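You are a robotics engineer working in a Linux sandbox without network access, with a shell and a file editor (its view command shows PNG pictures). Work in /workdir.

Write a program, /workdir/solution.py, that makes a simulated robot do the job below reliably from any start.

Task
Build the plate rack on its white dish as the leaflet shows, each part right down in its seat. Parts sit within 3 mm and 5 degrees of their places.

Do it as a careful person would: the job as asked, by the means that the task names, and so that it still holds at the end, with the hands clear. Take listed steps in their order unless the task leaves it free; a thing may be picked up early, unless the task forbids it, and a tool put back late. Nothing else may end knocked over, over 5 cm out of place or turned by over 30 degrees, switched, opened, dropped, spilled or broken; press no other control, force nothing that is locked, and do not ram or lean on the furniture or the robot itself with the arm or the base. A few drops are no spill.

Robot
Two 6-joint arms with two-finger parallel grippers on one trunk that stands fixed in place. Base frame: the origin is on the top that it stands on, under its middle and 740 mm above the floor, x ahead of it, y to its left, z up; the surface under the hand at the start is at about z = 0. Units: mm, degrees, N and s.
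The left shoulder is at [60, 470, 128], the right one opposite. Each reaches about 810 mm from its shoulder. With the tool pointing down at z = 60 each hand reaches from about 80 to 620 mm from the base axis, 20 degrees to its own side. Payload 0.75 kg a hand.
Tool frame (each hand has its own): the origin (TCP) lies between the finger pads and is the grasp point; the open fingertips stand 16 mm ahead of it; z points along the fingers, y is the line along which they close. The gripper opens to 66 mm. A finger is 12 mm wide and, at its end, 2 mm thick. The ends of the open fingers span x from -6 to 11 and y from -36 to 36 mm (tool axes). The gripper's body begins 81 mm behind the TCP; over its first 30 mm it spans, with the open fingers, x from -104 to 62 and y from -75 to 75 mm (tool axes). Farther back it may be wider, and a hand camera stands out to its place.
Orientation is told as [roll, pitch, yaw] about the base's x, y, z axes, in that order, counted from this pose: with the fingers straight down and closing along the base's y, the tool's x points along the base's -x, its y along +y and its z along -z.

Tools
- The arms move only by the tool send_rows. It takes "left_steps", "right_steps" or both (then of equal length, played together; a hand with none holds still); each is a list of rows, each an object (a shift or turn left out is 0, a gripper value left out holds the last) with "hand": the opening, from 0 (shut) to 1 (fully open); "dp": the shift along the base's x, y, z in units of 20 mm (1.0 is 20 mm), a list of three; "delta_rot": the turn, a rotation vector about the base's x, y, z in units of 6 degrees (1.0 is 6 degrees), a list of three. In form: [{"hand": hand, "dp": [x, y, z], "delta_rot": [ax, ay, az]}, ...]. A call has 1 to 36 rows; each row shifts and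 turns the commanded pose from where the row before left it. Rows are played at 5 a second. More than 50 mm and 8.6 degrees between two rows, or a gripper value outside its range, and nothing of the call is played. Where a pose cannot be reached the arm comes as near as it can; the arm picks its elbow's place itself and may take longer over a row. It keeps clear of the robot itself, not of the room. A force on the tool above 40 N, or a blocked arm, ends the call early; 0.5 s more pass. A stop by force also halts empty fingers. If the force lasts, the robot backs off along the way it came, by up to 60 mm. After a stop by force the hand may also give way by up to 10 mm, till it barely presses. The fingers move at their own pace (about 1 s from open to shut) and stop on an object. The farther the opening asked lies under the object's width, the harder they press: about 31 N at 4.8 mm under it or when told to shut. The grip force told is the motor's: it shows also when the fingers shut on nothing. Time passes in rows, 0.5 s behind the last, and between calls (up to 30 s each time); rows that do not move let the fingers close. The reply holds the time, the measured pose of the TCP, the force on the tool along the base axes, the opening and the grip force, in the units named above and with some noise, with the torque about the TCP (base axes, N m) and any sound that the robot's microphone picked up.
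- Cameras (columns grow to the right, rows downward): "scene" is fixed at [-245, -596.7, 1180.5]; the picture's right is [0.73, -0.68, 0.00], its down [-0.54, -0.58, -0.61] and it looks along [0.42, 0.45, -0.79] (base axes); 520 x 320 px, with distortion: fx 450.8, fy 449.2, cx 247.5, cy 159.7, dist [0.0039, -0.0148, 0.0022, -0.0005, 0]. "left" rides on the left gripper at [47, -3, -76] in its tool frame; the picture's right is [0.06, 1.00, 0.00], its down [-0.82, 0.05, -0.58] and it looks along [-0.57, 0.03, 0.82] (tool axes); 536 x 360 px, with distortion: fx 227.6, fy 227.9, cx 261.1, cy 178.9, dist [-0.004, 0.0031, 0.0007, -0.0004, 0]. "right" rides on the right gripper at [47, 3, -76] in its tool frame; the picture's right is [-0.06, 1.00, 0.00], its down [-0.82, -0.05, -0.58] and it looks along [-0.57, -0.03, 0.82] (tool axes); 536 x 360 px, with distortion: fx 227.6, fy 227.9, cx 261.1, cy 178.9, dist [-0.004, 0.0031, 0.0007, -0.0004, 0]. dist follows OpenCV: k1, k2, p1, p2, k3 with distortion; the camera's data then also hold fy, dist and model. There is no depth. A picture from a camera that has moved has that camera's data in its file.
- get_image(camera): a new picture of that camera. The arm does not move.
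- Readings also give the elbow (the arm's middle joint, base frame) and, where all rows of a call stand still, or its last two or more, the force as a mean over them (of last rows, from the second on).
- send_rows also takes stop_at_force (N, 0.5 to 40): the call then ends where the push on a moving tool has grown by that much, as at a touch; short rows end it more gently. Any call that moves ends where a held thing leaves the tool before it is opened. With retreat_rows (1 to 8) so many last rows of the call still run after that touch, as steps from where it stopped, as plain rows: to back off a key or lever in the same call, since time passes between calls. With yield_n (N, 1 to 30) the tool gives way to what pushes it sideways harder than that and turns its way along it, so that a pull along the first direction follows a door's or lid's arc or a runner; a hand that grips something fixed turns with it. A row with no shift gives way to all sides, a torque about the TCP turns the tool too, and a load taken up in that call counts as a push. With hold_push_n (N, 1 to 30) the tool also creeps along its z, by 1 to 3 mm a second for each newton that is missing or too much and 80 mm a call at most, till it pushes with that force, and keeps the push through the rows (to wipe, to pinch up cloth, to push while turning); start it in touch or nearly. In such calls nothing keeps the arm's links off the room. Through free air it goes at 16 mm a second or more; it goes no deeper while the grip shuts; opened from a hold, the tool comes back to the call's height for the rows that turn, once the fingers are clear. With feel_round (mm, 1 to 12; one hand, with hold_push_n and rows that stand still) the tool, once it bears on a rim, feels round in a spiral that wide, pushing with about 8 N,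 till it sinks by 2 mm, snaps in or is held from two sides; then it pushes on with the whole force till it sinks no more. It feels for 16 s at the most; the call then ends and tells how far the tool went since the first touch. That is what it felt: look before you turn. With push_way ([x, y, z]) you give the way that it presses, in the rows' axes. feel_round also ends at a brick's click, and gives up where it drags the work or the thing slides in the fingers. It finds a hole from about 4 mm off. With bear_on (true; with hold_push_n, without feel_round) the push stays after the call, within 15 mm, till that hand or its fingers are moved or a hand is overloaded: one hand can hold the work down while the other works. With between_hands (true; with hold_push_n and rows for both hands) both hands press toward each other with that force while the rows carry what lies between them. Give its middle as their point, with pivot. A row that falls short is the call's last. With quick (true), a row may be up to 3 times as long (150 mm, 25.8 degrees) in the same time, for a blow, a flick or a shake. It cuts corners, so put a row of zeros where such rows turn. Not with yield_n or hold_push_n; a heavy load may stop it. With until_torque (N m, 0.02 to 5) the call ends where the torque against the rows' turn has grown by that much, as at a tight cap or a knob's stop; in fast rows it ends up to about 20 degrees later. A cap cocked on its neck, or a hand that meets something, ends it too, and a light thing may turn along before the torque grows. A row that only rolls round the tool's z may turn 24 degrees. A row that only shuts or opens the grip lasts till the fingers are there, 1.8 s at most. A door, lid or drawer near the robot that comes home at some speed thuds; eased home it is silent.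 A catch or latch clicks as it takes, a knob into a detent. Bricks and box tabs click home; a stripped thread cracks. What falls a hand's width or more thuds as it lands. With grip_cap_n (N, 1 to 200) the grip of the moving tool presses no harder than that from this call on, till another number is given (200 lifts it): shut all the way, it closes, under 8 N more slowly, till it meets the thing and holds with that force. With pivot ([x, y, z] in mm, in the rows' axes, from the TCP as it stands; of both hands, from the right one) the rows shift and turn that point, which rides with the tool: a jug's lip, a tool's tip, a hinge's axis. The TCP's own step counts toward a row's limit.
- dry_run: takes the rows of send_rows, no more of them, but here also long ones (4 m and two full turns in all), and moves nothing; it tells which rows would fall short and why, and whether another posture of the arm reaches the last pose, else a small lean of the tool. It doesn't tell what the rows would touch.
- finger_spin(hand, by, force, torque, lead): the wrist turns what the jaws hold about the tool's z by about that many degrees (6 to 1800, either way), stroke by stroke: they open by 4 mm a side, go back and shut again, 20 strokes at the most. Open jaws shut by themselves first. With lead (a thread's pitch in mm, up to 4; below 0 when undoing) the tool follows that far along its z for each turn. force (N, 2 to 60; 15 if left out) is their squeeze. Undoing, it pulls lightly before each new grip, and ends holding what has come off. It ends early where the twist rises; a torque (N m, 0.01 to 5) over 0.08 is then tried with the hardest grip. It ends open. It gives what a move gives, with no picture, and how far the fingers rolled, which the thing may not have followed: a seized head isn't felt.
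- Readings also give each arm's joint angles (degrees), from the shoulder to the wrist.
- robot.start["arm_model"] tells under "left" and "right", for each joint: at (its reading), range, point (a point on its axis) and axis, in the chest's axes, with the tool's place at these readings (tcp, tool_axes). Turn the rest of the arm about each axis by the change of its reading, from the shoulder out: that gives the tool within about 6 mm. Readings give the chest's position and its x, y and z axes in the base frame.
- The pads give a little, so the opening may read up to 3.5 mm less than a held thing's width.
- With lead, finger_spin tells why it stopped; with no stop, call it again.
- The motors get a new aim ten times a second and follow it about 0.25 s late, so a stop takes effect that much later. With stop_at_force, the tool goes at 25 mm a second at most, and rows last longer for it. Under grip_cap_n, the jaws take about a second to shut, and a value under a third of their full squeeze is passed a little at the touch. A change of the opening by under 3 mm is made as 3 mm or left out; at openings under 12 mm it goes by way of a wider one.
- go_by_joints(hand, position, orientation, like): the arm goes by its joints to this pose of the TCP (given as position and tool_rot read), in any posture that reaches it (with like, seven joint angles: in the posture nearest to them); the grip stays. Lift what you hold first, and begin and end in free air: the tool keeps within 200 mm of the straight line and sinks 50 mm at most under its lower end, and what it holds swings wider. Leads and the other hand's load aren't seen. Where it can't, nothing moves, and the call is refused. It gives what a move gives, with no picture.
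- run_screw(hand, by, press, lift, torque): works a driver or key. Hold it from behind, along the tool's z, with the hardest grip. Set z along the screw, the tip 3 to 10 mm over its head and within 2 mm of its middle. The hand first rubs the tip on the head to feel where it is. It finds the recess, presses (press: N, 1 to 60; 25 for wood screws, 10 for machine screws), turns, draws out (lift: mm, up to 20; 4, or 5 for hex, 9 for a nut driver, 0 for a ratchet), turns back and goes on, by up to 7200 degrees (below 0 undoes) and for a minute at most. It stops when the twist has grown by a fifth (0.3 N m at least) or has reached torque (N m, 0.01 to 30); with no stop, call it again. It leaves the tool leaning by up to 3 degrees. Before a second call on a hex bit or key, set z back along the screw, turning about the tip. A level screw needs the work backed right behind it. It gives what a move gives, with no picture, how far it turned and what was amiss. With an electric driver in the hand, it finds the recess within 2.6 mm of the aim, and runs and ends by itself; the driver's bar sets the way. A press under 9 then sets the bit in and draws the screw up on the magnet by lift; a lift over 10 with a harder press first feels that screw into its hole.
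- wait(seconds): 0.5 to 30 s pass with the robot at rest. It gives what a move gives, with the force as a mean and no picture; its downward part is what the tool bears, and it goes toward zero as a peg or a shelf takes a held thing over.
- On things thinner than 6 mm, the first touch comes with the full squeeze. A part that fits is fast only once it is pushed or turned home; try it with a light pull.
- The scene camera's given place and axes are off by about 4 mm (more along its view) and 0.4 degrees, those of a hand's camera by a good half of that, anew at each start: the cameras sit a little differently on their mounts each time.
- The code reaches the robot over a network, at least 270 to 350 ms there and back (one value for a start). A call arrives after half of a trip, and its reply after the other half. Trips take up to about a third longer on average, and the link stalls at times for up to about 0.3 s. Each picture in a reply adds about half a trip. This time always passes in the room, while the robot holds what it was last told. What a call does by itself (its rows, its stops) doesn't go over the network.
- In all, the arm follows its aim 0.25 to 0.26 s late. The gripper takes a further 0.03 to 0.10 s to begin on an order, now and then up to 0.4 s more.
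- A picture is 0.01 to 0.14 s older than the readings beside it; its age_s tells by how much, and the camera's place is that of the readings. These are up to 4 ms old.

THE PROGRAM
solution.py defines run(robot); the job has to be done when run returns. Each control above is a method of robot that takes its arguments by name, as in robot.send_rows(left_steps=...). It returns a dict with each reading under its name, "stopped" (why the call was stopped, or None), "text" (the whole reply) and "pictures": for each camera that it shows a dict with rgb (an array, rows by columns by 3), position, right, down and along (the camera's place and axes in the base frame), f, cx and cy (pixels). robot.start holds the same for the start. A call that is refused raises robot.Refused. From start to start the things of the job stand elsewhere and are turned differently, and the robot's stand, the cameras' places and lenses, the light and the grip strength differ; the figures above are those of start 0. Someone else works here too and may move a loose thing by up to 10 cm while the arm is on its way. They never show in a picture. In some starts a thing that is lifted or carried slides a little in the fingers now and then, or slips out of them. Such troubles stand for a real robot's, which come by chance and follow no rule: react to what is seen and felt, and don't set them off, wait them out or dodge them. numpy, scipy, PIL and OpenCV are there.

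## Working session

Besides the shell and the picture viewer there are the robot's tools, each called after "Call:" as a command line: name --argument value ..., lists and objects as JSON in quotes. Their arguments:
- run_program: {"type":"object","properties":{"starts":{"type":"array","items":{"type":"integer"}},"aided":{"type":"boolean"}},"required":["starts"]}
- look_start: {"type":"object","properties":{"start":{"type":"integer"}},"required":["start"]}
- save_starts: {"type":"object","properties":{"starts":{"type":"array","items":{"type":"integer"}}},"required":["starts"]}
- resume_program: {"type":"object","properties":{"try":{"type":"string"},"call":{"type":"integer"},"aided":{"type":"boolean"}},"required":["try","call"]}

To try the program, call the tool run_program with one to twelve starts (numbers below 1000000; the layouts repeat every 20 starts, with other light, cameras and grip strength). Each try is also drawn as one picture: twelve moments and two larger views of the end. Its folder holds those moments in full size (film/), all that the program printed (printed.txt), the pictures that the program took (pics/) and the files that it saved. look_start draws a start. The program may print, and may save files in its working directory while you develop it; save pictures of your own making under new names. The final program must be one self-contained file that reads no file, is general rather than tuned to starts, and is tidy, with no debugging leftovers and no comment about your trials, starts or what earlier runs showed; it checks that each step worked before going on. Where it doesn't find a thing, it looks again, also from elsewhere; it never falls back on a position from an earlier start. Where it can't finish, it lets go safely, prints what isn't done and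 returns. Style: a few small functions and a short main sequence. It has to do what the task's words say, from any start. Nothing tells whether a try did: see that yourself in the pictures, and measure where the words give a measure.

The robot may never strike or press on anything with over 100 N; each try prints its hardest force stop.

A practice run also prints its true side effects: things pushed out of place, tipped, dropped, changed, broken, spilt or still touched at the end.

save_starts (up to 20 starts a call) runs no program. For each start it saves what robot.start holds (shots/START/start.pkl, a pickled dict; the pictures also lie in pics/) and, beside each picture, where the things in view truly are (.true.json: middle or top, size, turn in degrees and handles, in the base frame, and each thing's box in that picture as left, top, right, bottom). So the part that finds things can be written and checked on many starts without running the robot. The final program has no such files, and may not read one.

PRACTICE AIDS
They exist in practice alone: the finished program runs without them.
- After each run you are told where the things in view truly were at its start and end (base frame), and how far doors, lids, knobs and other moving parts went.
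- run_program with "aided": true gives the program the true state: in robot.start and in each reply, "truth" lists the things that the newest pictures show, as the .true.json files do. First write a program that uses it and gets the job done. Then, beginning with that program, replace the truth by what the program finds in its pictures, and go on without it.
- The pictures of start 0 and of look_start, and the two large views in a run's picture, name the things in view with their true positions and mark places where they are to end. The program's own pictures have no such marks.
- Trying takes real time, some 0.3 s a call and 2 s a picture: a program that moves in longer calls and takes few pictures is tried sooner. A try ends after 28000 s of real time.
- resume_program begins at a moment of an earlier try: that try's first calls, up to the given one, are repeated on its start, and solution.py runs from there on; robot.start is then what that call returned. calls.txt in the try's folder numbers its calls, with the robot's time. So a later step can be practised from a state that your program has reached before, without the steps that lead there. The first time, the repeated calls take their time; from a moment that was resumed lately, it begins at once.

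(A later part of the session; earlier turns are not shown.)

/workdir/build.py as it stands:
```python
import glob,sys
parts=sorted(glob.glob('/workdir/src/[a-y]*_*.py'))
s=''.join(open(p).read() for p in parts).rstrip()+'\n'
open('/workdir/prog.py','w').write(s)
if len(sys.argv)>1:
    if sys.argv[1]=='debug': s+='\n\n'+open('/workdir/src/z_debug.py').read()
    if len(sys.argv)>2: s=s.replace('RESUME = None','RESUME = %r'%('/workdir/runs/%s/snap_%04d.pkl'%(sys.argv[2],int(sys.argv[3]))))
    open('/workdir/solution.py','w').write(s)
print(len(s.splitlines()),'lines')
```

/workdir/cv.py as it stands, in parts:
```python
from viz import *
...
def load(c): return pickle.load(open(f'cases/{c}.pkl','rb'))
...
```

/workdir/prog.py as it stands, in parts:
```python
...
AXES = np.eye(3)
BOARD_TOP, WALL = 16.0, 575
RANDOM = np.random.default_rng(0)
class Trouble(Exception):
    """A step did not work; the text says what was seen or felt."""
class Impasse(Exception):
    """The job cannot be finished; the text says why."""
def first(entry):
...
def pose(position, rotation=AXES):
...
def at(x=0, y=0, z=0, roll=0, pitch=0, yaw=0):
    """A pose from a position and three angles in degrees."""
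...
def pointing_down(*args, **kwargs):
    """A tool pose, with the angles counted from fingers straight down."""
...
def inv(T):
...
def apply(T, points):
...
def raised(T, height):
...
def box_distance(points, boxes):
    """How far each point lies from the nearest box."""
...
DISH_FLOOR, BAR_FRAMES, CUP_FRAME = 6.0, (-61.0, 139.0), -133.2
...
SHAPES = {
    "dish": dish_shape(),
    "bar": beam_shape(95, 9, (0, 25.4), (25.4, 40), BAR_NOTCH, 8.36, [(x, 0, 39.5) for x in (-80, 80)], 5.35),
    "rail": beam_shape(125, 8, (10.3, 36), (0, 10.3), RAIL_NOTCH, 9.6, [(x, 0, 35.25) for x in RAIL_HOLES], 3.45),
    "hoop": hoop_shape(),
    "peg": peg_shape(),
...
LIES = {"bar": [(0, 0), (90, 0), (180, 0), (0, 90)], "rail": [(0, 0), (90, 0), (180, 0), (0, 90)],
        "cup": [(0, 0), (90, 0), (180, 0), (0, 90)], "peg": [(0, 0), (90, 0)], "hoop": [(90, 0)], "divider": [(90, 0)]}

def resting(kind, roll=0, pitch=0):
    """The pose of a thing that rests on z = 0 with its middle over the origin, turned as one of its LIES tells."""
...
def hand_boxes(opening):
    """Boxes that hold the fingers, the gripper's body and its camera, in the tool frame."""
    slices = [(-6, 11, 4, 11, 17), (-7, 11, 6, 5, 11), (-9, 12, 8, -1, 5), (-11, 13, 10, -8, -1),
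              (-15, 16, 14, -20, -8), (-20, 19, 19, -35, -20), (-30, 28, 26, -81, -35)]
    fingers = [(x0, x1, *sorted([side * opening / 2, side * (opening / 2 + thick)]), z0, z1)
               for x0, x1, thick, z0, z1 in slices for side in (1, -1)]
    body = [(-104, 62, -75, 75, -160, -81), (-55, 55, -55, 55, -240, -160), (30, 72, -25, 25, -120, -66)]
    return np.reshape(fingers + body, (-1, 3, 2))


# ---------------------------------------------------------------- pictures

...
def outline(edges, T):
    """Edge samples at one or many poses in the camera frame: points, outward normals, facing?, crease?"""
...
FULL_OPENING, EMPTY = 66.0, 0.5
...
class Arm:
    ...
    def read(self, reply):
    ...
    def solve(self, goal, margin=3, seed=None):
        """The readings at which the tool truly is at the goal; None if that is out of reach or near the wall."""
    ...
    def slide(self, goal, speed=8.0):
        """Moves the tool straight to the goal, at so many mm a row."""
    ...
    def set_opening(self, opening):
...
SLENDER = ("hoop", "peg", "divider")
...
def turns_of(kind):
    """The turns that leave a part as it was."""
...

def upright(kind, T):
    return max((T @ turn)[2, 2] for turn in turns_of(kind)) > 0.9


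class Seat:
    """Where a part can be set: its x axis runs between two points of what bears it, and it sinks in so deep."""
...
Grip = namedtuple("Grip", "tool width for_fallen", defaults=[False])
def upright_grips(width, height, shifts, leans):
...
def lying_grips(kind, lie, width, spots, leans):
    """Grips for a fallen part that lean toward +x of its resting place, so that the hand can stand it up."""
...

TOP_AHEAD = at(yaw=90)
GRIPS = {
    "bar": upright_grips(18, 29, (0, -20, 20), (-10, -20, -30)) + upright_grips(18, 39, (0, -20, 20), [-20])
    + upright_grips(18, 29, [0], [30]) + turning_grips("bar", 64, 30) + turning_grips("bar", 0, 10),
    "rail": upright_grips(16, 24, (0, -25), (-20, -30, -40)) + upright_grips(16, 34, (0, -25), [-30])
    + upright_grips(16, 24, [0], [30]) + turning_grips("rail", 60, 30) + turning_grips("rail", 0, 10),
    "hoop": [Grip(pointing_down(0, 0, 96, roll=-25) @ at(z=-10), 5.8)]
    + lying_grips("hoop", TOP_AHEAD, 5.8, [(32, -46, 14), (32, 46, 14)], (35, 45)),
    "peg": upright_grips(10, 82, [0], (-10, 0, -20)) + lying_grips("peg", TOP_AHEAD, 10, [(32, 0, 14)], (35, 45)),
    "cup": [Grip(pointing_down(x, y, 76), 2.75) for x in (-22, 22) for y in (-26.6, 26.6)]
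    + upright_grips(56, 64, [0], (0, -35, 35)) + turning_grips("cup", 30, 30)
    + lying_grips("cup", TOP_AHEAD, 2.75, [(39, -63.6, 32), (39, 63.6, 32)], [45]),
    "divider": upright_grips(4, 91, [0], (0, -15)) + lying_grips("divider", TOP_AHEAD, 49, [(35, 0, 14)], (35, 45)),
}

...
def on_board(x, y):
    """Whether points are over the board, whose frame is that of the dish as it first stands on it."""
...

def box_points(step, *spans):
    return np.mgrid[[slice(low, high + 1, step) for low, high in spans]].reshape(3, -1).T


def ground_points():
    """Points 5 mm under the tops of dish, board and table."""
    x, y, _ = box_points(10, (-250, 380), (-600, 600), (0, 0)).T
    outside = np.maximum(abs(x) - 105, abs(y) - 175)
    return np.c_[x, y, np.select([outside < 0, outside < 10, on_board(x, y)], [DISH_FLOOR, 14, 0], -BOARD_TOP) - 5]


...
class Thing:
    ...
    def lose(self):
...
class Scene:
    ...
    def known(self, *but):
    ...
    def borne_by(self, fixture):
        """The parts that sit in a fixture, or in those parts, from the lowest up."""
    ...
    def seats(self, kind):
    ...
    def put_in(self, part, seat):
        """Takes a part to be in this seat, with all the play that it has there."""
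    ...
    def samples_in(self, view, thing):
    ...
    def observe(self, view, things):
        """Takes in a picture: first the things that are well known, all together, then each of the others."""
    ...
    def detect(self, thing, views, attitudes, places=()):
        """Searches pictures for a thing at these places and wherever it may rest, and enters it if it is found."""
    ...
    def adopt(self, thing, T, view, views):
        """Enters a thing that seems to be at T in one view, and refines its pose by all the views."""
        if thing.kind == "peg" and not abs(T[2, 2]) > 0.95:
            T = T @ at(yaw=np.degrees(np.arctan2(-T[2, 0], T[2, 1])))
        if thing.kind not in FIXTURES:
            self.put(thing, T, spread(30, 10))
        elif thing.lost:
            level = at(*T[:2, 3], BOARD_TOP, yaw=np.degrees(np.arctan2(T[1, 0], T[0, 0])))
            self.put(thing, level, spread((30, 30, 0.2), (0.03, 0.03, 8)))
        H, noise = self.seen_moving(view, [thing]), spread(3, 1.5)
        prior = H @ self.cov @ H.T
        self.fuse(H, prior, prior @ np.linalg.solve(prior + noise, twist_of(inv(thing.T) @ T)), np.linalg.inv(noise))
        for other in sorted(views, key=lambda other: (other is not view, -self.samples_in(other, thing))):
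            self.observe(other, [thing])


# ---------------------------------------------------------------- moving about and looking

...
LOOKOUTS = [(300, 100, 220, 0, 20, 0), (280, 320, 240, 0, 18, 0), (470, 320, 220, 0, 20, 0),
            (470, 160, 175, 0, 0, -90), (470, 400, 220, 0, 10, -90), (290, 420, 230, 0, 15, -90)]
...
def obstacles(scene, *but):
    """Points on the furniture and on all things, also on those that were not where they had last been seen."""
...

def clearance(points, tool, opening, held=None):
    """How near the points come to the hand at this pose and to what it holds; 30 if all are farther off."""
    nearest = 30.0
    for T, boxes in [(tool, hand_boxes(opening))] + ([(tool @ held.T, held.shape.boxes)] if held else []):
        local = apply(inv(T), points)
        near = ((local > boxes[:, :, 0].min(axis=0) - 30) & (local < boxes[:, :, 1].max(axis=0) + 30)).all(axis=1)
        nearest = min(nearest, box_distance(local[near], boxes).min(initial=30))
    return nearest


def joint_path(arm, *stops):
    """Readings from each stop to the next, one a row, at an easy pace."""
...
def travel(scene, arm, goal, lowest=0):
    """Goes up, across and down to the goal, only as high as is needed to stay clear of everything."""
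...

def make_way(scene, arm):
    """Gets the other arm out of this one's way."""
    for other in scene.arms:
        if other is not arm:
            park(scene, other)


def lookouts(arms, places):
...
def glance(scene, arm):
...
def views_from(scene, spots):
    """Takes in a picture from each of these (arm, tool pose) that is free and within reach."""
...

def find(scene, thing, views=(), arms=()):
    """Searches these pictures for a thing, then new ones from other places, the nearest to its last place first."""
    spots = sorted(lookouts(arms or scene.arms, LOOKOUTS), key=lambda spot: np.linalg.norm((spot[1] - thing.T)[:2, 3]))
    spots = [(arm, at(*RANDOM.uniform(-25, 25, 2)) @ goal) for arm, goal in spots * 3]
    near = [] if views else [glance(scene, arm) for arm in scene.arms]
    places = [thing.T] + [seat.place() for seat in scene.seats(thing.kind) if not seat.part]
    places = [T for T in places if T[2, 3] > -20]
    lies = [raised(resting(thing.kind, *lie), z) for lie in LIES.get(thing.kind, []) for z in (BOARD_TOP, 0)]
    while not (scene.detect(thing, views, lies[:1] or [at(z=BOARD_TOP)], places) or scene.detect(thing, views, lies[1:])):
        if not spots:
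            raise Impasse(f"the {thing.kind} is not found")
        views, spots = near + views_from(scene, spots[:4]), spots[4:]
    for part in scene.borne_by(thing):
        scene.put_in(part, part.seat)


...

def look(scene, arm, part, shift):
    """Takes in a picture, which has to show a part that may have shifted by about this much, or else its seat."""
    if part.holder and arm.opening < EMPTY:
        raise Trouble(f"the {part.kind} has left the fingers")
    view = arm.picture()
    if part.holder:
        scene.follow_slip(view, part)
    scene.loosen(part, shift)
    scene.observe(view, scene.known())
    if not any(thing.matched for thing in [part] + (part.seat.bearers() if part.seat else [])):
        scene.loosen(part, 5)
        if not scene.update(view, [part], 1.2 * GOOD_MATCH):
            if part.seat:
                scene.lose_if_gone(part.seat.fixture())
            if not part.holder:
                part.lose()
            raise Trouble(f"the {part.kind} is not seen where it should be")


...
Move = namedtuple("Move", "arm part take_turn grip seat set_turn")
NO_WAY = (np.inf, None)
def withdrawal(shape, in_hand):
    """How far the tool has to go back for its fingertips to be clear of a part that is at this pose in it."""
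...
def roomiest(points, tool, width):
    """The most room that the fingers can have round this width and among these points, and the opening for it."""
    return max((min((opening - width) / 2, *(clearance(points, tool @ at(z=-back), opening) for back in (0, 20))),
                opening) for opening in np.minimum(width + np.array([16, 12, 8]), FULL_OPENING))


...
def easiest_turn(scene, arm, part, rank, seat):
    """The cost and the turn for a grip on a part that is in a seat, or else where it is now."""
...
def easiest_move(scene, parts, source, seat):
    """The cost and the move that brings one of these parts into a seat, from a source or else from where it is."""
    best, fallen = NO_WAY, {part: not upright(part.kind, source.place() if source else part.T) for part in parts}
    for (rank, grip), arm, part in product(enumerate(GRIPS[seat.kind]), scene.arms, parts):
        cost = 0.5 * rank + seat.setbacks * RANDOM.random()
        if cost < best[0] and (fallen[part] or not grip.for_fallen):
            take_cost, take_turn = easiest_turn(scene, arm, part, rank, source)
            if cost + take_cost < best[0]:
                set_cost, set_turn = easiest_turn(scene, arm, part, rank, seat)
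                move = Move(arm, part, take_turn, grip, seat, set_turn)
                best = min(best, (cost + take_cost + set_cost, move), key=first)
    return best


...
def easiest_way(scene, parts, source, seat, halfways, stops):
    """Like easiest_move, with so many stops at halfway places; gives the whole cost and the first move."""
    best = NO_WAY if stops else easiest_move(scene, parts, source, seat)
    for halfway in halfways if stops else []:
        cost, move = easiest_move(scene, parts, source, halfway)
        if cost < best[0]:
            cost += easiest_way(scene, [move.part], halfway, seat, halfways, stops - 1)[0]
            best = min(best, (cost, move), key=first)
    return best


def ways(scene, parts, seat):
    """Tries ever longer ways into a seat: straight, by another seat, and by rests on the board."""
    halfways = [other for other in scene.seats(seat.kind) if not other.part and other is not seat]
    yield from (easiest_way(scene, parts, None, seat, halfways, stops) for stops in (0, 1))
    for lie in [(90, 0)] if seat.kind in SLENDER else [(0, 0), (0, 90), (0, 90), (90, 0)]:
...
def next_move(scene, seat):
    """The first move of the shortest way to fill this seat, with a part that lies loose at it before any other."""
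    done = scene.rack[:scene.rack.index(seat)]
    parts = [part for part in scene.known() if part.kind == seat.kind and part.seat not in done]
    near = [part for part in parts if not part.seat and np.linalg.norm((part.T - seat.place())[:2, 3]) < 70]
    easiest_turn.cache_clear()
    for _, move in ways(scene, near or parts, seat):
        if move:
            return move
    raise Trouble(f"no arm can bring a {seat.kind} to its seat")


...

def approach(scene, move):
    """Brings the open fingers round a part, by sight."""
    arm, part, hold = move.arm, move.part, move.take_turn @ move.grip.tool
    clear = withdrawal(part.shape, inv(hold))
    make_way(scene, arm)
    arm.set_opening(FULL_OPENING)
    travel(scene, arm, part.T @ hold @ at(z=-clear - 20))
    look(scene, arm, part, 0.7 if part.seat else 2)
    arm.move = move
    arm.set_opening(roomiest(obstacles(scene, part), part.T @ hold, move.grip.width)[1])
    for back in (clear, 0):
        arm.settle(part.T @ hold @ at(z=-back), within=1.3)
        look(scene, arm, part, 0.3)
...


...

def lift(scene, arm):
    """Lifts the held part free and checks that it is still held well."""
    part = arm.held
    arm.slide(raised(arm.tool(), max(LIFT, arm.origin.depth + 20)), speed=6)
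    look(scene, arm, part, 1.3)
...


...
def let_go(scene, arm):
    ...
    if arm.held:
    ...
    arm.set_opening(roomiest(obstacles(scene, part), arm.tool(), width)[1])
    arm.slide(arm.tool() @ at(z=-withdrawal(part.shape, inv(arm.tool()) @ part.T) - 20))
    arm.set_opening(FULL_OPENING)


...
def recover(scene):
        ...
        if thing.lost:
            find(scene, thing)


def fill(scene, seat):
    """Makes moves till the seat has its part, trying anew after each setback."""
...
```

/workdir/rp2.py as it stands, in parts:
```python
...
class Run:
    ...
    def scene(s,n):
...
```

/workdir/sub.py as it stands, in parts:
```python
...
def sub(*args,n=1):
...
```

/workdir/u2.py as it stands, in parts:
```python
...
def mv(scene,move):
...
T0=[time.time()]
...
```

```bash
cd /workdir && cat rs3.py cs.py u10.py sub.py lg.sh
```

```text
from cv import *
import prog,time,warnings;warnings.simplefilter('ignore')
rows=[]
for c in sys.argv[1:]:
    sc,part,views,tr=case=load(c);print(c,tr['centre'],tr['yaw'],tr['tilt']);t0=time.time()
    for t in sc.things: t.shape=SHAPES[t.kind]
    for v in views: v.taken_from=v.seen
    mid=lambda T:(apply(at(305.5,0,16)@inv(sc.dish.T)@T,part.shape.size*(0,0,.5)).round(),np.degrees(np.arccos(T[2,2])).round().item())
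    G=[];prog.LOG=lambda *a:G.append((a[3],a[2],*mid(a[4]))) if 'guess' in a[0] else 0
    places=[s.place() for s in sc.seats(part.kind) if not s.part]
    lies=[raised(resting(part.kind,*lie),z) for lie in LIES.get(part.kind,[]) for z in (BOARD_TOP,0)]
    ok=sc.detect(part,views,lies,places)
    for g in sorted(G,key=first)[::-1][:4]: print('    ',*g)
    print('  =>',ok,*mid(part.T),part.hits,round(time.time()-t0),'s')
    rows.append(crops(case,part.T,most=5))
    if ok: pickle.dump(case,open(f'cases/{c}_found.pkl','wb'))
cv2.imwrite('v/m%d.jpg'%(part.kind=='peg'),np.vstack(rows)[:,:,::-1],[1,90])
"""cs.py RUN:CALL:KIND[:count] -> cases/RUN_CALL.pkl : scene with the part lost and the views that followed"""
from rp2 import *
def make(run,n,kind,count=8):
    r=Run(run);m=max(m for m,k in r.moves if m<=n);sc,ns=r.scene(m)
    for a in sc.arms: a.sign=np.sign(a.hinges[0,1])
    T=[T for j in sorted(r.ds) if j>m for kd,T,h,ip,_ in r.ds[j]['things'] if ip][0]
    part=min([t for t in sc.things if t.kind==kind],key=lambda t:np.linalg.norm((t.T-T)[:3,3]));part.lose()
    side=r.log[[k for mm,k in r.moves if mm==m][0]].split()[-3];r.sync(sc,n);part.T=OUT_OF_THE_WAY@sc.arms[side=='right'].tool()
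    views=[];truth=None
    for j in [j for j in sorted(r.pics) if j>n][:count]:
        r.sync(sc,j);v=sc.arms[r.rec[j-1][1]['camera']=='right'].picture();sc.observe(v,sc.known());v.seen=v.camera();v.n=j;views.append(v)
        tr=r.rec[j-1][2].get('truth');tr=tr['things'] if isinstance(tr,dict) else tr or []
        for x in tr:
            if x['name']==NAMES[kind] and 8<x['tilt']<172 and not truth: truth=x
    for a in sc.arms: a.robot=None;del a.close
    print(run,n,ns,m,[v.n for v in views],truth and (truth['centre'],truth['yaw'],truth['tilt']),'drop at',part.T[:2,3].round(),'drift',[np.abs(v.seen-v.camera())[:3,3].max().round(1) for v in views])
    pickle.dump((sc,part,views,truth),open(f'cases/{run}_{n}.pkl','wb'))
if __name__=='__main__':
    for a in sys.argv[1:]:
        a=a.split(':');make(a[0],int(a[1]),a[2],*map(int,a[3:]))
from viz import *
import pickle,sys,prog,time
from u2 import mv,T0
def load(run,call):
    sc=pickle.load(open(f'runs/{run}/snap_%04d.pkl'%int(call),'rb'))
    for t in sc.things: t.shape=SHAPES[t.kind]
    for a in sc.arms: a.sign=np.sign(a.hinges[0,1])
    return sc
if __name__=='__main__':
  for seed in range(int(sys.argv[4]) if len(sys.argv)>4 else 1):
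    sc=load(*sys.argv[1:3]);seat=sc.rack[int(sys.argv[3])];T0[0]=time.time()
    try:
        for _ in range(6):
            if not seat.part: mv(sc,next_move(sc,seat))
    except Trouble as e: print(e,time.time()-T0[0])
    print()
import glob
def sub(*args,n=1):
    a,b=args[-2:]
    fs=[p for p in sorted(glob.glob('/workdir/src/*.py')) if a in open(p).read() and (len(args)==2 or p.split('/')[-1].startswith(args[0]+'_'))]
    assert len(fs)==1,(fs,a)
    s=open(fs[0]).read(); assert n!=1 or s.count(a)==1,('many',fs,a); open(fs[0],'w').write(s.replace(a,b))
#!/bin/bash
# lg.sh run from to : compact log (S=1 shows settles, L=1 shows look scores)
grep -v -e '^  File' -e '^    ' runs/$1/log.txt | awk -v a=${2:-0} -v b=${3:-99999} '$1>=a && $1<=b' | { [ -n "$S" ] && cat || grep -v ' settle '; } | { [ -n "$L" ] && cat || sed -e 's/\( op [0-9.]*\) .*/\1/'; } | sed -e 's/  */ /g' -e 's/\[ /[/g' -e 's/; the commanded pose is now the measured one//' -e 's/the left tool went since the first touch//' -e "s/'hold_push_n': 9, 'push_way': .0, 0, -1., //" -e 's/^ //' -e 's/\. / /g' -e 's/\.\]/]/g' | awk '/ look /{if(p)print p; p=$0; next} {if(p && ($3 ~ /^(hoop|peg|bar|rail|cup|divider)$/)){$1="";$2="";print p $0; p=""} else {if(p)print p; p=""; print}} END{if(p)print p}' | cut -c1-${W:-210}
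```

```bash
cd /workdir && grep -c "STAGED DROP" runs/*/log.txt | grep -v ":0" ; grep -l "left the tool\|left the fingers" runs/*/log.txt | grep -v 023_; for f in $(grep -l "left the tool" runs/*/log.txt | grep -v 023_); do echo == $f; grep -n -e "left the tool" -e "=== move" -e SETBACK -e "TROUBLE in next" $f | grep -B1 -A5 "left the tool" | cut -c1-170 | head -9; tail -3 $(dirname $f)/printed.txt | cut -c1-150; done; cat u2.py
```

```text
runs/023_start46/log.txt:2
runs/023_start49/log.txt:3
runs/023_start56/log.txt:3
runs/023_start57/log.txt:2
runs/023_start60/log.txt:4
runs/023_start62/log.txt:2
runs/023_start67/log.txt:4
runs/023_start70/log.txt:1
runs/023_start72/log.txt:3
runs/023_start73/log.txt:4
runs/023_start74/log.txt:1
runs/023_start79/log.txt:2
runs/014_start3/log.txt
runs/014_start7/log.txt
runs/017_start14/log.txt
runs/018_start24/log.txt
runs/018_start27/log.txt
runs/018_start36/log.txt
runs/022_start53/log.txt
runs/024_start80/log.txt
== runs/014_start7/log.txt
228: 182   425 !! stopped in row 5 (left hand): the held thing left the tool; the commanded pose is now the measured one []
EXC 182 Trouble('the hoop has left the fingers')
calls 182 clock 430.1 cpu 120
== runs/017_start14/log.txt
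1147: 648  1506 === move cup 14 right grip 0
1168: 659  1528 !! stopped in row 11 (right hand): the held thing left the tool; the commanded pose is now the measured one []
1169: 659  1533 TROUBLE in insert the right arm was stopped: stopped in row 11 (right hand): the held thing left the tool; the commanded pose is now the measured one
1170: 659  1533 SETBACK the right arm was stopped: stopped in row 11 (right hand): the held thing left the tool; the commanded pose is now the measured one
1189: 670  1560 === move cup 14 right grip 0
1231: 693  1612 === move divider 15 right grip 0
1297: 729  1699 === move hoop 9 left grip 1
1315: 740  1732 SETBACK the left arm was stopped: stopped in row 9 (left hand): the arm was blocked (hand on something outside); the commanded pose is now the measured on
1319: 742  1734 !! stopped in row 5 (left hand): the held thing left the tool; the commanded pose is now the measured one []
Giving up: a hoop could not be set.
Not set: hoop.
calls 805 clock 1964.3 cpu 381
== runs/018_start27/log.txt
519: 277   599 SETBACK the hoop does not go into its seat
577: 313   666 !! stopped in row 4 (left hand): the held thing left the tool; the commanded pose is now the measured one []
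578: 313   667 TROUBLE in insert the left arm was stopped: stopped in row 4 (left hand): the held thing left the tool; the commanded pose is now the measured one
Giving up: the hoop is not found.
Not in its seat: hoop, hoop, hoop, hoop, hoop, peg, peg, peg, peg, cup, divider.
calls 395 clock 985.6 cpu 254
== runs/018_start36/log.txt
249: 109   284 === move rail 3 right grip 3
270: 123   310 !! stopped in row 12 (right hand): the held thing left the tool; the commanded pose is now the measured one []
271: 123   314 TROUBLE in lift the right arm was stopped: stopped in row 12 (right hand): the held thing left the tool; the commanded pose is now the measured one
272: 123   314 SETBACK the right arm was stopped: stopped in row 12 (right hand): the held thing left the tool; the commanded pose is now the measured one
298: 138   360 === move rail 3 left grip 3
350: 173   438 === move hoop 4 left grip 0
402: 205   504 === move hoop 5 left grip 0
452: 237   566 SETBACK the hoop is 3.0 mm and 2.6 degrees off its seat
454: 237   566 === move hoop 5 left grip 0
Setback: the hoop is 4.3 mm and 1.0 degrees off its seat.
The rack is built.
calls 693 clock 1527.5 cpu 244
== runs/022_start53/log.txt
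241: 105   275 === move rail 3 right grip 3
258: 114   292 !! stopped in row 10 (right hand): the held thing left the tool; the commanded pose is now the measured one []
259: 114   294 TROUBLE in lift the right arm was stopped: stopped in row 10 (right hand): the held thing left the tool; the commanded pose is now the measured one
260: 114   294 SETBACK the right arm was stopped: stopped in row 10 (right hand): the held thing left the tool; the commanded pose is now the measured one
286: 129   342 === move rail 3 right grip 0
351: 171   468 === move hoop 4 left grip 0
396: 203   537 === move hoop 5 left grip 0
438: 232   597 === move hoop 6 left grip 0
480: 261   658 === move hoop 7 left grip 0
Giving up: the left arm was stopped: stopped in row 18 (left hand): the arm was blocked (upper arm on something outside); the commanded pose is now th
Not in its seat: cup, divider.
calls 563 clock 1323.1 cpu 244
== runs/024_start80/log.txt
536: 328   696 === move hoop 9 left grip 0
559: 343   733 !! stopped in row 7 (left hand): the held thing left the tool; the commanded pose is now the measured one []
560: 343   735 TROUBLE in insert the left arm was stopped: stopped in row 7 (left hand): the held thing left the tool; the commanded pose is now the measured one
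561: 343   735 SETBACK the left arm was stopped: stopped in row 7 (left hand): the held thing left the tool; the commanded pose is now the measured one
592: 368   809 TROUBLE in next_move no arm can bring a hoop to its seat
594: 368   809 TROUBLE in next_move no arm can bring a hoop to its seat
596: 368   809 TROUBLE in next_move no arm can bring a hoop to its seat
598: 368   809 TROUBLE in next_move no arm can bring a hoop to its seat
600: 368   809 TROUBLE in next_move no arm can bring a hoop to its seat
Giving up: a hoop could not be set.
Not in its seat: hoop, peg, peg, peg, peg, cup, divider.
calls 369 clock 839.0 cpu 169
from viz import *
import pickle,sys,time,prog
def mv(scene,move):
    arm,part,seat=move.arm,move.part,move.seat;grip=move.grip.tool
    a,b=part.T@move.take_turn@grip,seat.place()@move.set_turn@grip
    q1=arm.solve(a);q2=arm.solve(b)
    print('  ',seat.kind,scene.rack.index(seat) if seat in scene.rack else 'rest',arm.side,'grip',[g is move.grip for g in GRIPS[seat.kind]].index(True),'from',show(a@at(pitch=180)).round(),'to',show(b@at(pitch=180)).round(),np.degrees(q1).round(),np.degrees(q2).round(),
      'room',np.round(roomiest(obstacles(scene,part),a,move.grip.width)),np.round(roomiest(obstacles(scene,part),b,move.grip.width)),round(time.time()-T0[0],1));T0[0]=time.time()
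    part.unseat();part.T=seat.place();seat.part,part.seat=part,seat
prog.carry_out=mv
T0=[time.time()]
if __name__=='__main__':
  for s in sys.argv[1:]:
    sc=pickle.load(open(f'v/sc{s}.pkl','rb'));print(s)
    for seat in sc.rack: fill(sc,seat)
```

```bash
cd /workdir && cp -r src old/src_j && cat > e15.py <<'EOF'
from sub import sub
# clearance moves next to hand_boxes
old='''def clearance(points, tool, opening, held=None):
    """How near the points come to the hand at this pose and to what it holds; 30 if all are farther off."""
    nearest = 30.0
    for T, boxes in [(tool, hand_boxes(opening))] + ([(tool @ held.T, held.shape.boxes)] if held else []):
        local = apply(inv(T), points)
        near = ((local > boxes[:, :, 0].min(axis=0) - 30) & (local < boxes[:, :, 1].max(axis=0) + 30)).all(axis=1)
        nearest = min(nearest, box_distance(local[near], boxes).min(initial=30))
    return nearest


'''
sub(old,'')
sub('''    return np.reshape(fingers + body, (-1, 3, 2))


''','''    return np.reshape(fingers + body, (-1, 3, 2))


'''+old)
sub('''"divider": [(90, 0)]}''','''"divider": [(90, 0), (0, 90)]}''')
sub('''def upright(kind, T):
    return max((T @ turn)[2, 2] for turn in turns_of(kind)) > 0.9


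''','')
sub('''TOP_AHEAD = at(yaw=90)
''','''def rod_grips(kind, width, spots, rounds):
    """Grips with the fingertips, from these ways round, on rods that run along the z axes of these poses."""
    tools = [spot @ at(pitch=90 + lean, yaw=way) @ at(z=-12, yaw=flip)
             for spot, lean, way, flip in product(spots, (0, 40, -40), rounds, (0, 180))]
    return [Grip(tool, width, True) for tool in tools if clearance(SHAPES[kind].edges[:, :3], tool, width + 8) > 3.5]


TOP_AHEAD = at(yaw=90)
''')
sub('''    + lying_grips("hoop", TOP_AHEAD, 5.8, [(32, -46, 14), (32, 46, 14)], (35, 45)),
    "peg": upright_grips(10, 82, [0], (-10, 0, -20)) + lying_grips("peg", TOP_AHEAD, 10, [(32, 0, 14)], (35, 45)),
''','''    + rod_grips("hoop", 5.8, [at(x, 0, 96, pitch=90) for x in (0, 22)] + [at(46, 0, z) for z in (75, 48, 15)],
                range(0, 360, 30)),
    "peg": upright_grips(10, 82, [0], (-10, 0, -20)) + rod_grips("peg", 10, [at(z=90), at(z=60)], [0]),
''')
sub('''    "divider": upright_grips(4, 91, [0], (0, -15)) + lying_grips("divider", TOP_AHEAD, 49, [(35, 0, 14)], (35, 45)),
''','''    "divider": upright_grips(4, 91, [0], (0, -15)) + upright_grips(4, 90, (-16, 16), (-45, 45))
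    + lying_grips("divider", TOP_AHEAD, 49, [(35, 0, 14), (0, 0, 14)], (35, 45, 0)),
''')
sub('''    best, fallen = NO_WAY, {part: not upright(part.kind, source.place() if source else part.T) for part in parts}
    for (rank, grip), arm, part in product(enumerate(GRIPS[seat.kind]), scene.arms, parts):
        cost = 0.5 * rank + seat.setbacks * RANDOM.random()
        if cost < best[0] and (fallen[part] or not grip.for_fallen):
            take_cost, take_turn = easiest_turn(scene, arm, part, rank, source)
            if cost + take_cost < best[0]:
                set_cost, set_turn = easiest_turn(scene, arm, part, rank, seat)
                move = Move(arm, part, take_turn, grip, seat, set_turn)
                best = min(best, (cost + take_cost + set_cost, move), key=first)
    return best
''','''    best = NO_WAY
    for (rank, grip), arm, part in product(enumerate(GRIPS[seat.kind]), scene.arms, parts):
        cost, turns, start = 0.5 * min(rank, 14) + seat.setbacks * RANDOM.random(), {}, source or part.seat
        if grip.for_fallen and start and start.depth:
            continue
        for place in (seat, source) if source else (source, seat):
            if cost < best[0]:
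                more, turns[place] = easiest_turn(scene, arm, part, rank, place)
                cost += more
        if cost < best[0]:
            best = cost, Move(arm, part, turns[source], grip, seat, turns[seat])
    return best
''')
sub('''    """The first move of the shortest way to fill this seat, with a part that lies loose at it before any other."""
    done = scene.rack[:scene.rack.index(seat)]
    parts = [part for part in scene.known() if part.kind == seat.kind and part.seat not in done]
    near = [part for part in parts if not part.seat and np.linalg.norm((part.T - seat.place())[:2, 3]) < 70]
    easiest_turn.cache_clear()
    for _, move in ways(scene, near or parts, seat):
        if move:
            return move
    raise Trouble(f"no arm can bring a {seat.kind} to its seat")
''','''    """The first move of the shortest way to fill this seat, with a part that has gone astray before any other."""
    done = scene.rack[:scene.rack.index(seat)]
    parts = [part for part in scene.known() if part.kind == seat.kind and part.seat not in done]
    loose = [part for part in parts if not part.seat]
    astray = [part for part in loose if part.kind in SLENDER or on_dish(*(inv(scene.dish.T) @ part.T)[:2, 3]) > 0]
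    easiest_turn.cache_clear()
    for group in filter(None, (astray, parts)):
        for _, move in ways(scene, group, seat):
            if move:
                return move
    for part in loose:
        part.lose()
    raise Trouble(f"no arm can bring a {seat.kind} to its seat")
''')
sub('''def box_points(step''','''def on_dish(x, y):
    """How far points are within the dish's outline."""
    return np.minimum(115 - abs(x), 185 - abs(y))


def box_points(step''')
sub('''    outside = np.maximum(abs(x) - 105, abs(y) - 175)
    return np.c_[x, y, np.select([outside < 0, outside < 10, on_board(x, y)], [DISH_FLOOR, 14, 0], -BOARD_TOP) - 5]
''','''    tops = np.select([on_dish(x, y) > 10, on_dish(x, y) > 0, on_board(x, y)], [DISH_FLOOR, 14, 0], -BOARD_TOP)
    return np.c_[x, y, tops - 5]
''')
sub('''clearance(points, tool @ at(z=-back), opening) for back in (0, 20))),
                opening) for opening''','''clearance(points, tool @ at(z=-back), opening) for back in (0, 20, 45))),
                opening) for opening''')
# find
sub('''        for other in sorted(views, key=lambda other: (other is not view, -self.samples_in(other, thing))):
            self.observe(other, [thing])
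''','''        for other in sorted(views, key=lambda other: (other is not view, -self.samples_in(other, thing))):
            self.observe(other, [thing])
        for part in self.borne_by(thing):
            self.put_in(part, part.seat)
''')
s=open('src/f_moves.py').read()
a=s.index('def find(');b=s.index('def look(scene')
s=s[:a]+'''def attitudes_of(kind):
    """The ways in which a thing may rest on the board or the table, the usual one first."""
    return [raised(resting(kind, *lie), z) for lie in LIES.get(kind, []) for z in (BOARD_TOP, 0)] or [at(z=BOARD_TOP)]


def spots_round(arms, T):
    """Yields spots that look at a place from all round, each with the nearest arm that reaches it."""
    for yaw in (-130, -65, 0, 65, 130):
        goal = at(*T[:2, 3], 200, yaw=yaw) @ pointing_down(-70)
        able = [arm for arm in arms if arm.solve(goal) is not None]
        yield from [(arm, goal) for arm in sorted(able, key=lambda arm: -arm.sign * T[1, 3])[:1]]


def find(scene, thing, arms):
    """Searches for a thing round its last place, then from the lookouts, the nearest first."""
    spots = sorted(lookouts(arms, LOOKOUTS), key=lambda spot: np.linalg.norm((spot[1] - thing.T)[:2, 3]))
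    spots = (list(spots_round(arms, thing.T)) + spots) * 3
    spots = [(arm, at(*RANDOM.uniform(-20, 20, 2)) @ goal) for arm, goal in spots]
    places = [T for T in [thing.T] + [seat.place() for seat in scene.seats(thing.kind) if not seat.part] if T[2, 3] > -20]
    near = [glance(scene, arm) for arm in arms]
    for done in range(0, len(spots), 5):
        if scene.detect(thing, near + views_from(scene, spots[done:done + 5]), attitudes_of(thing.kind), places):
            return
    raise Impasse(f"the {thing.kind} is not found")


def survey(scene):
    """Finds the dish with each arm, then the stands with their parts, then the loose parts."""
    views = views_from(scene, lookouts(scene.arms, LOOKOUTS))
    for arm in scene.arms:
        if not scene.detect(scene.dish, [view for view in views if view.arm is arm], attitudes_of("dish")):
            find(scene, scene.dish, [arm])
    scene.board = scene.dish.T
    for thing in scene.things:
        usual, *others = attitudes_of(thing.kind)
        if thing.lost and not (scene.detect(thing, views, [usual]) or scene.detect(thing, views, others)):
            find(scene, thing, scene.arms)
    for view in views:
        scene.observe(view, [seat.part for seat in scene.stands])


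'''+s[b:]
open('src/f_moves.py','w').write(s)
sub('''            find(scene, thing)


def fill''','''            find(scene, thing, scene.arms)


def fill''')
EOF
python e15.py && python build.py && export OMP_NUM_THREADS=1 && python -c "
import prog
print({k:len(v) for k,v in prog.GRIPS.items()})"
```

```text
1756 lines
{'bar': 25, 'rail': 21, 'hoop': 268, 'peg': 15, 'cup': 13, 'divider': 18}
```

```bash
cd /workdir && cat > e16.py <<'EOF'
from sub import sub
sub('''def approach(scene, move):''','''def backed_off(scene, part, tool):
    """The tool drawn back from a part so far that it can open fully."""
    back, points = withdrawal(part.shape, inv(tool) @ part.T) + 20, obstacles(scene, part)
    poses = [tool @ at(z=-back - more) for more in range(0, 70, 10)]
    return next((T for T in poses if clearance(points, T, FULL_OPENING) > 8), poses[-1])


def approach(scene, move):''')
sub('''    clear = withdrawal(part.shape, inv(hold))
    make_way(scene, arm)
    arm.set_opening(FULL_OPENING)
    travel(scene, arm, part.T @ hold @ at(z=-clear - 20))
''','''    make_way(scene, arm)
    arm.set_opening(FULL_OPENING)
    travel(scene, arm, backed_off(scene, part, part.T @ hold))
''')
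sub('''    for back in (clear, 0):
        arm.settle''','''    for back in (withdrawal(part.shape, inv(hold)), 0):
        arm.settle''')
sub('''    arm.slide(arm.tool() @ at(z=-withdrawal(part.shape, inv(arm.tool()) @ part.T) - 20))
''','''    arm.slide(backed_off(scene, part, arm.tool()))
''')
sub('''def lift(scene, arm):
    """Lifts the held part free and checks that it is still held well."""
    part = arm.held
''','''def way_out(scene, arm):
    """Where to draw a part that leans among others, so that it catches on them the least, also as it then rises."""
    points, tool = obstacles(scene), arm.tool()

    def catching(shift):
        path = [*np.linspace(0, shift, 12), *(shift + np.arange(6, 120, 6)[:, None] * AXES[2])]
        rooms = [clearance(points, pose(step) @ tool, arm.opening, arm.held) for step in path]
        return np.maximum(5 - np.array(rooms), 0).sum() + np.linalg.norm(shift) / 10

    shifts = [shift for shift in RANDOM.uniform((-90, -90, 3), (90, 90, 50), (150, 3))
              if arm.solve(pose(shift) @ tool, seed=arm.q) is not None]
    return pose(min([np.zeros(3)] + shifts, key=catching)) @ tool


def lift(scene, arm):
    """Lifts the held part free and checks that it is still held well."""
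    part = arm.held
    if part.kind in SLENDER and not arm.origin.depth:
        arm.slide(way_out(scene, arm), speed=4)
''')
EOF
python e16.py && python build.py && export OMP_NUM_THREADS=1 && cat u8.py | head -30 && cat > u12.py <<'EOF'
from u2 import *
import warnings;warnings.simplefilter('ignore')
for c in sys.argv[1:]:
    sc,part,views,tr=pickle.load(open(f'cases/{c}_found.pkl','rb'));print(c,tr['centre'],tr['yaw'],tr['tilt']);T0[0]=time.time()
    for t in sc.things: t.shape=SHAPES[t.kind]
    seat=next(s for s in sc.rack if not s.part and s.kind==part.kind)
    try:
        for _ in range(4):
            if seat.part: break
            m=next_move(sc,seat);print('   fallen one' if m.part is part else '   OTHER')
            if m.part is part and not part.seat:
                arm=m.arm;tool=part.T@m.take_turn@m.grip.tool;q0=arm.q;arm.q=arm.solve(tool);arm.opening=m.grip.width
                T=part.T;part.T=inv(arm.tool())@T;part.holder=arm;arm.held=part
                t=time.time();print('   way out',(way_out(sc,arm)-arm.tool())[:3,3].round(),round(time.time()-t),'s')
                part.T=T;part.holder=arm.held=None;arm.q=q0;arm.opening=66
            mv(sc,m)
    except Trouble as e: print(e,time.time()-T0[0])
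EOF
(python u12.py 024_start80_343 023_start49_228 023_start72_391 023_start46_362 > v/o1.txt 2>&1 &  python u12.py 023_start49_641 023_start56_750 023_start79_469 023_start62_645 > v/o2.txt 2>&1; wait); cut -c1-230 v/o1.txt v/o2.txt
```

```text
1778 lines
from u2 import *
import json
def layout(s):
    sc=pickle.load(open('v/sc0.pkl','rb'));tr=json.load(open(f'shots/{s}/pics/000_scene.true.json'))['things']
    [setattr(a,'sign',np.sign(a.hinges[0,1])) for a in sc.arms];sc.dish.T=sc.board=at(305.5,0,16)
    g=lambda n:[x for x in tr if x['name']==n]
    K=lambda k:[t for t in sc.things if t.kind==k]
    for k,n,dy in (('bar','cross bar',0),('rail','long rail',0),('cup','cutlery cup',-90)):
        assert len(g(n))==len(K(k)),(s,k)
        for t,x in zip(K(k),g(n)): t.T=at(*x['centre'],yaw=x['yaw']+dy)@at(z=-t.shape.size[2]/2)
    for k,n in (('hoop','plate hoop'),('peg','glass peg'),('divider','cup divider')):
        c=np.array([x['centre'] for x in g(n)]);st=K(k+' stand')[0];assert len(c)==len(K(k)),(s,k)
        yaw=g(n)[0]['yaw']+(90 if k=='hoop' else 0)
        if k=='peg': d=c[c[:,1].argmax()]-c[c[:,1].argmin()];yaw=np.degrees(np.arctan2(d[1],d[0]))
        st.T=at(*c.mean(0)[:2],16,yaw=yaw)
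        for p in K(k): p.T=p.seat.place()
    return sc
out=[]
def mv2(scene,move):
    part,seat=move.part,move.seat;a=part.T@move.take_turn@move.grip.tool
    out.append('%s%s%s%d/%.0f'%(seat.kind[0],scene.rack.index(seat) if seat in scene.rack else 'R',move.arm.side[0],[g is move.grip for g in GRIPS[seat.kind]].index(True),roomiest(obstacles(scene,part),a,move.grip.width)[0]))
    part.unseat();part.T=seat.place();seat.part,part.seat=part,seat
prog.carry_out=mv2
if __name__=='__main__':
  for s in sys.argv[1:]:
    out.clear()
    try:
        sc=layout(s)
        for seat in sc.rack:
            while not seat.part: mv2(sc,next_move(sc,seat))
024_start80_343 [326.0, 76.0, 52.0] 88.0 56
   fallen one
   way out [43. 65. 45.] 9 s
   hoop 9 left grip 3 from [333. 126.  89. -23.   0.  -2.] to [ 308.  127.  160.   30.   -0. -179.] [ 45.  11. 106.  24.  48.  28.] [  45.    0.  109.   28.   51. -149.] room [ 5. 18.] [ 8. 22.] 9.9
023_start49_228 [330.0, -29.0, 52.0] -91.0 58
   fallen one
   way out [-5. 42. 26.] 6 s
   hoop 4 right grip 3 from [327. -78.  86. -28.   3. 174.] to [308. -46. 160.  30.  -0.  -0.] [  50.   13.  105.   22.   39. -139.] [53. 12. 93. 23. 53. 42.] room [ 6. 22.] [ 8. 22.] 7.0
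023_start72_391 [256.0, 467.0, 12.0] 121.0 93
   fallen one
   way out [0. 0. 0.] 10 s
   hoop rest left grip 75 from [309. 495.  24.  -3.  32. -38.] to [449. 312.  28.  -0.  40.   8.] [  5.  13. 123. -12.  73. -25.] [ 15.  45.  68.  18. 104.  21.] room [ 8. 22.] [ 2. 14.] 61.4
   fallen one
   hoop 9 left grip 5 from [418. 314.  29. -30.  -0.   8.] to [ 309.  128.  156.   60.   -0. -180.] [  9.  13. 120.  45.  45. -14.] [ 34.  -1. 127.  84.  45. 156.] room [ 2. 14.] [ 8. 22.] 11.8
023_start46_362 [450.0, -466.0, 15.0] 138.0 100
   fallen one
   way out [  4. -22.  32.] 8 s
   peg 11 right grip 5 from [ 454. -508.   13.    0.   48.  -90.] to [224. 138. 140.   0. -50.  45.] [-26.  33.  99.  44.  79.  44.] [ 83.  32.  75. -46.  41.  67.] room [ 3. 18.] [ 8. 26.] 19.6
   fallen one
   peg 10 left grip 0 from [230. 144. 124.   0. -10. -45.] to [390. 144. 124.   0. -10. -45.] [ 65.  -1. 112.  -2.  58.  25.] [45. 16. 90.  2. 64.  4.] room [ 8. 26.] [ 8. 26.] 1.2
023_start49_641 [397.0, -137.0, 33.0] -148.0 84
   fallen one
   way out [0. 0. 0.] 10 s
   peg rest right grip 4 from [ 401. -187.   48.   -0.    6.   92.] to [ 387. -320.   32.   -0.    0.  109.] [ 43.  27.  86.  -5.  70. -48.] [ 27.  13. 113.   0.  54. -83.] room [ 5. 26.] [ 2. 26.] 60.9
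   OTHER
   peg 12 right grip 0 from [ 452. -256.  102.    0.  -10.   44.] to [388. -76. 124.   0. -10.  44.] [ 29.  15.  95.   4.  60. -17.] [52. 27. 72. -1. 71.  7.] room [ 8. 26.] [ 8. 26.] 0.9
023_start56_750 [450.0, -339.0, 53.0] 179.0 90
   fallen one
   way out [-1.  0. 18.] 8 s
   peg 12 right grip 5 from [ 450. -381.   64.   -0.   40.  -91.] to [393. -65. 140.   0. -50. 135.] [ -6.  18. 108.  46.  67.  60.] [  33.   39.   61.   50.   93. -107.] room [ 3. 26.] [ 8. 26.] 11.8
023_start79_469 [417.0, -277.0, 42.0] -95.0 66
   fallen one
   way out [ 2. 11. 17.] 7 s
   peg rest right grip 9 from [ 428. -275.   58.   -0.  -24.   14.] to [ 253. -240.   31.   -0.    0.  126.] [ 32.   8. 119. -17.  35.  28.] [ 51.   3. 127.  -3.  53. -77.] room [ 8. 26.] [ 3. 26.] 37.4
   fallen one
   peg 11 right grip 13 from [ 255. -242.   29.    0.  -40.  -54.] to [ 226.  135.  100.    0.   50. -134.] [ 71.  18. 118. -36.  76. 142.] [ 83.  36.  76. 126. -33.  70.] room [ 2. 22.] [ 8. 26.] 4.4
023_start62_645 [455.0, -340.0, 53.0] -177.0 90
   fallen one
   way out [69. 86. 30.] 5 s
   peg 12 right grip 0 from [ 452. -237.  101.    1.  -12.   57.] to [388. -59. 124.  -0. -10.  44.] [ 28.  16.  94.   7.  60. -29.] [52. 28. 71. -1. 71. 11.] room [ 7. 26.] [ 8. 26.] 5.9
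```

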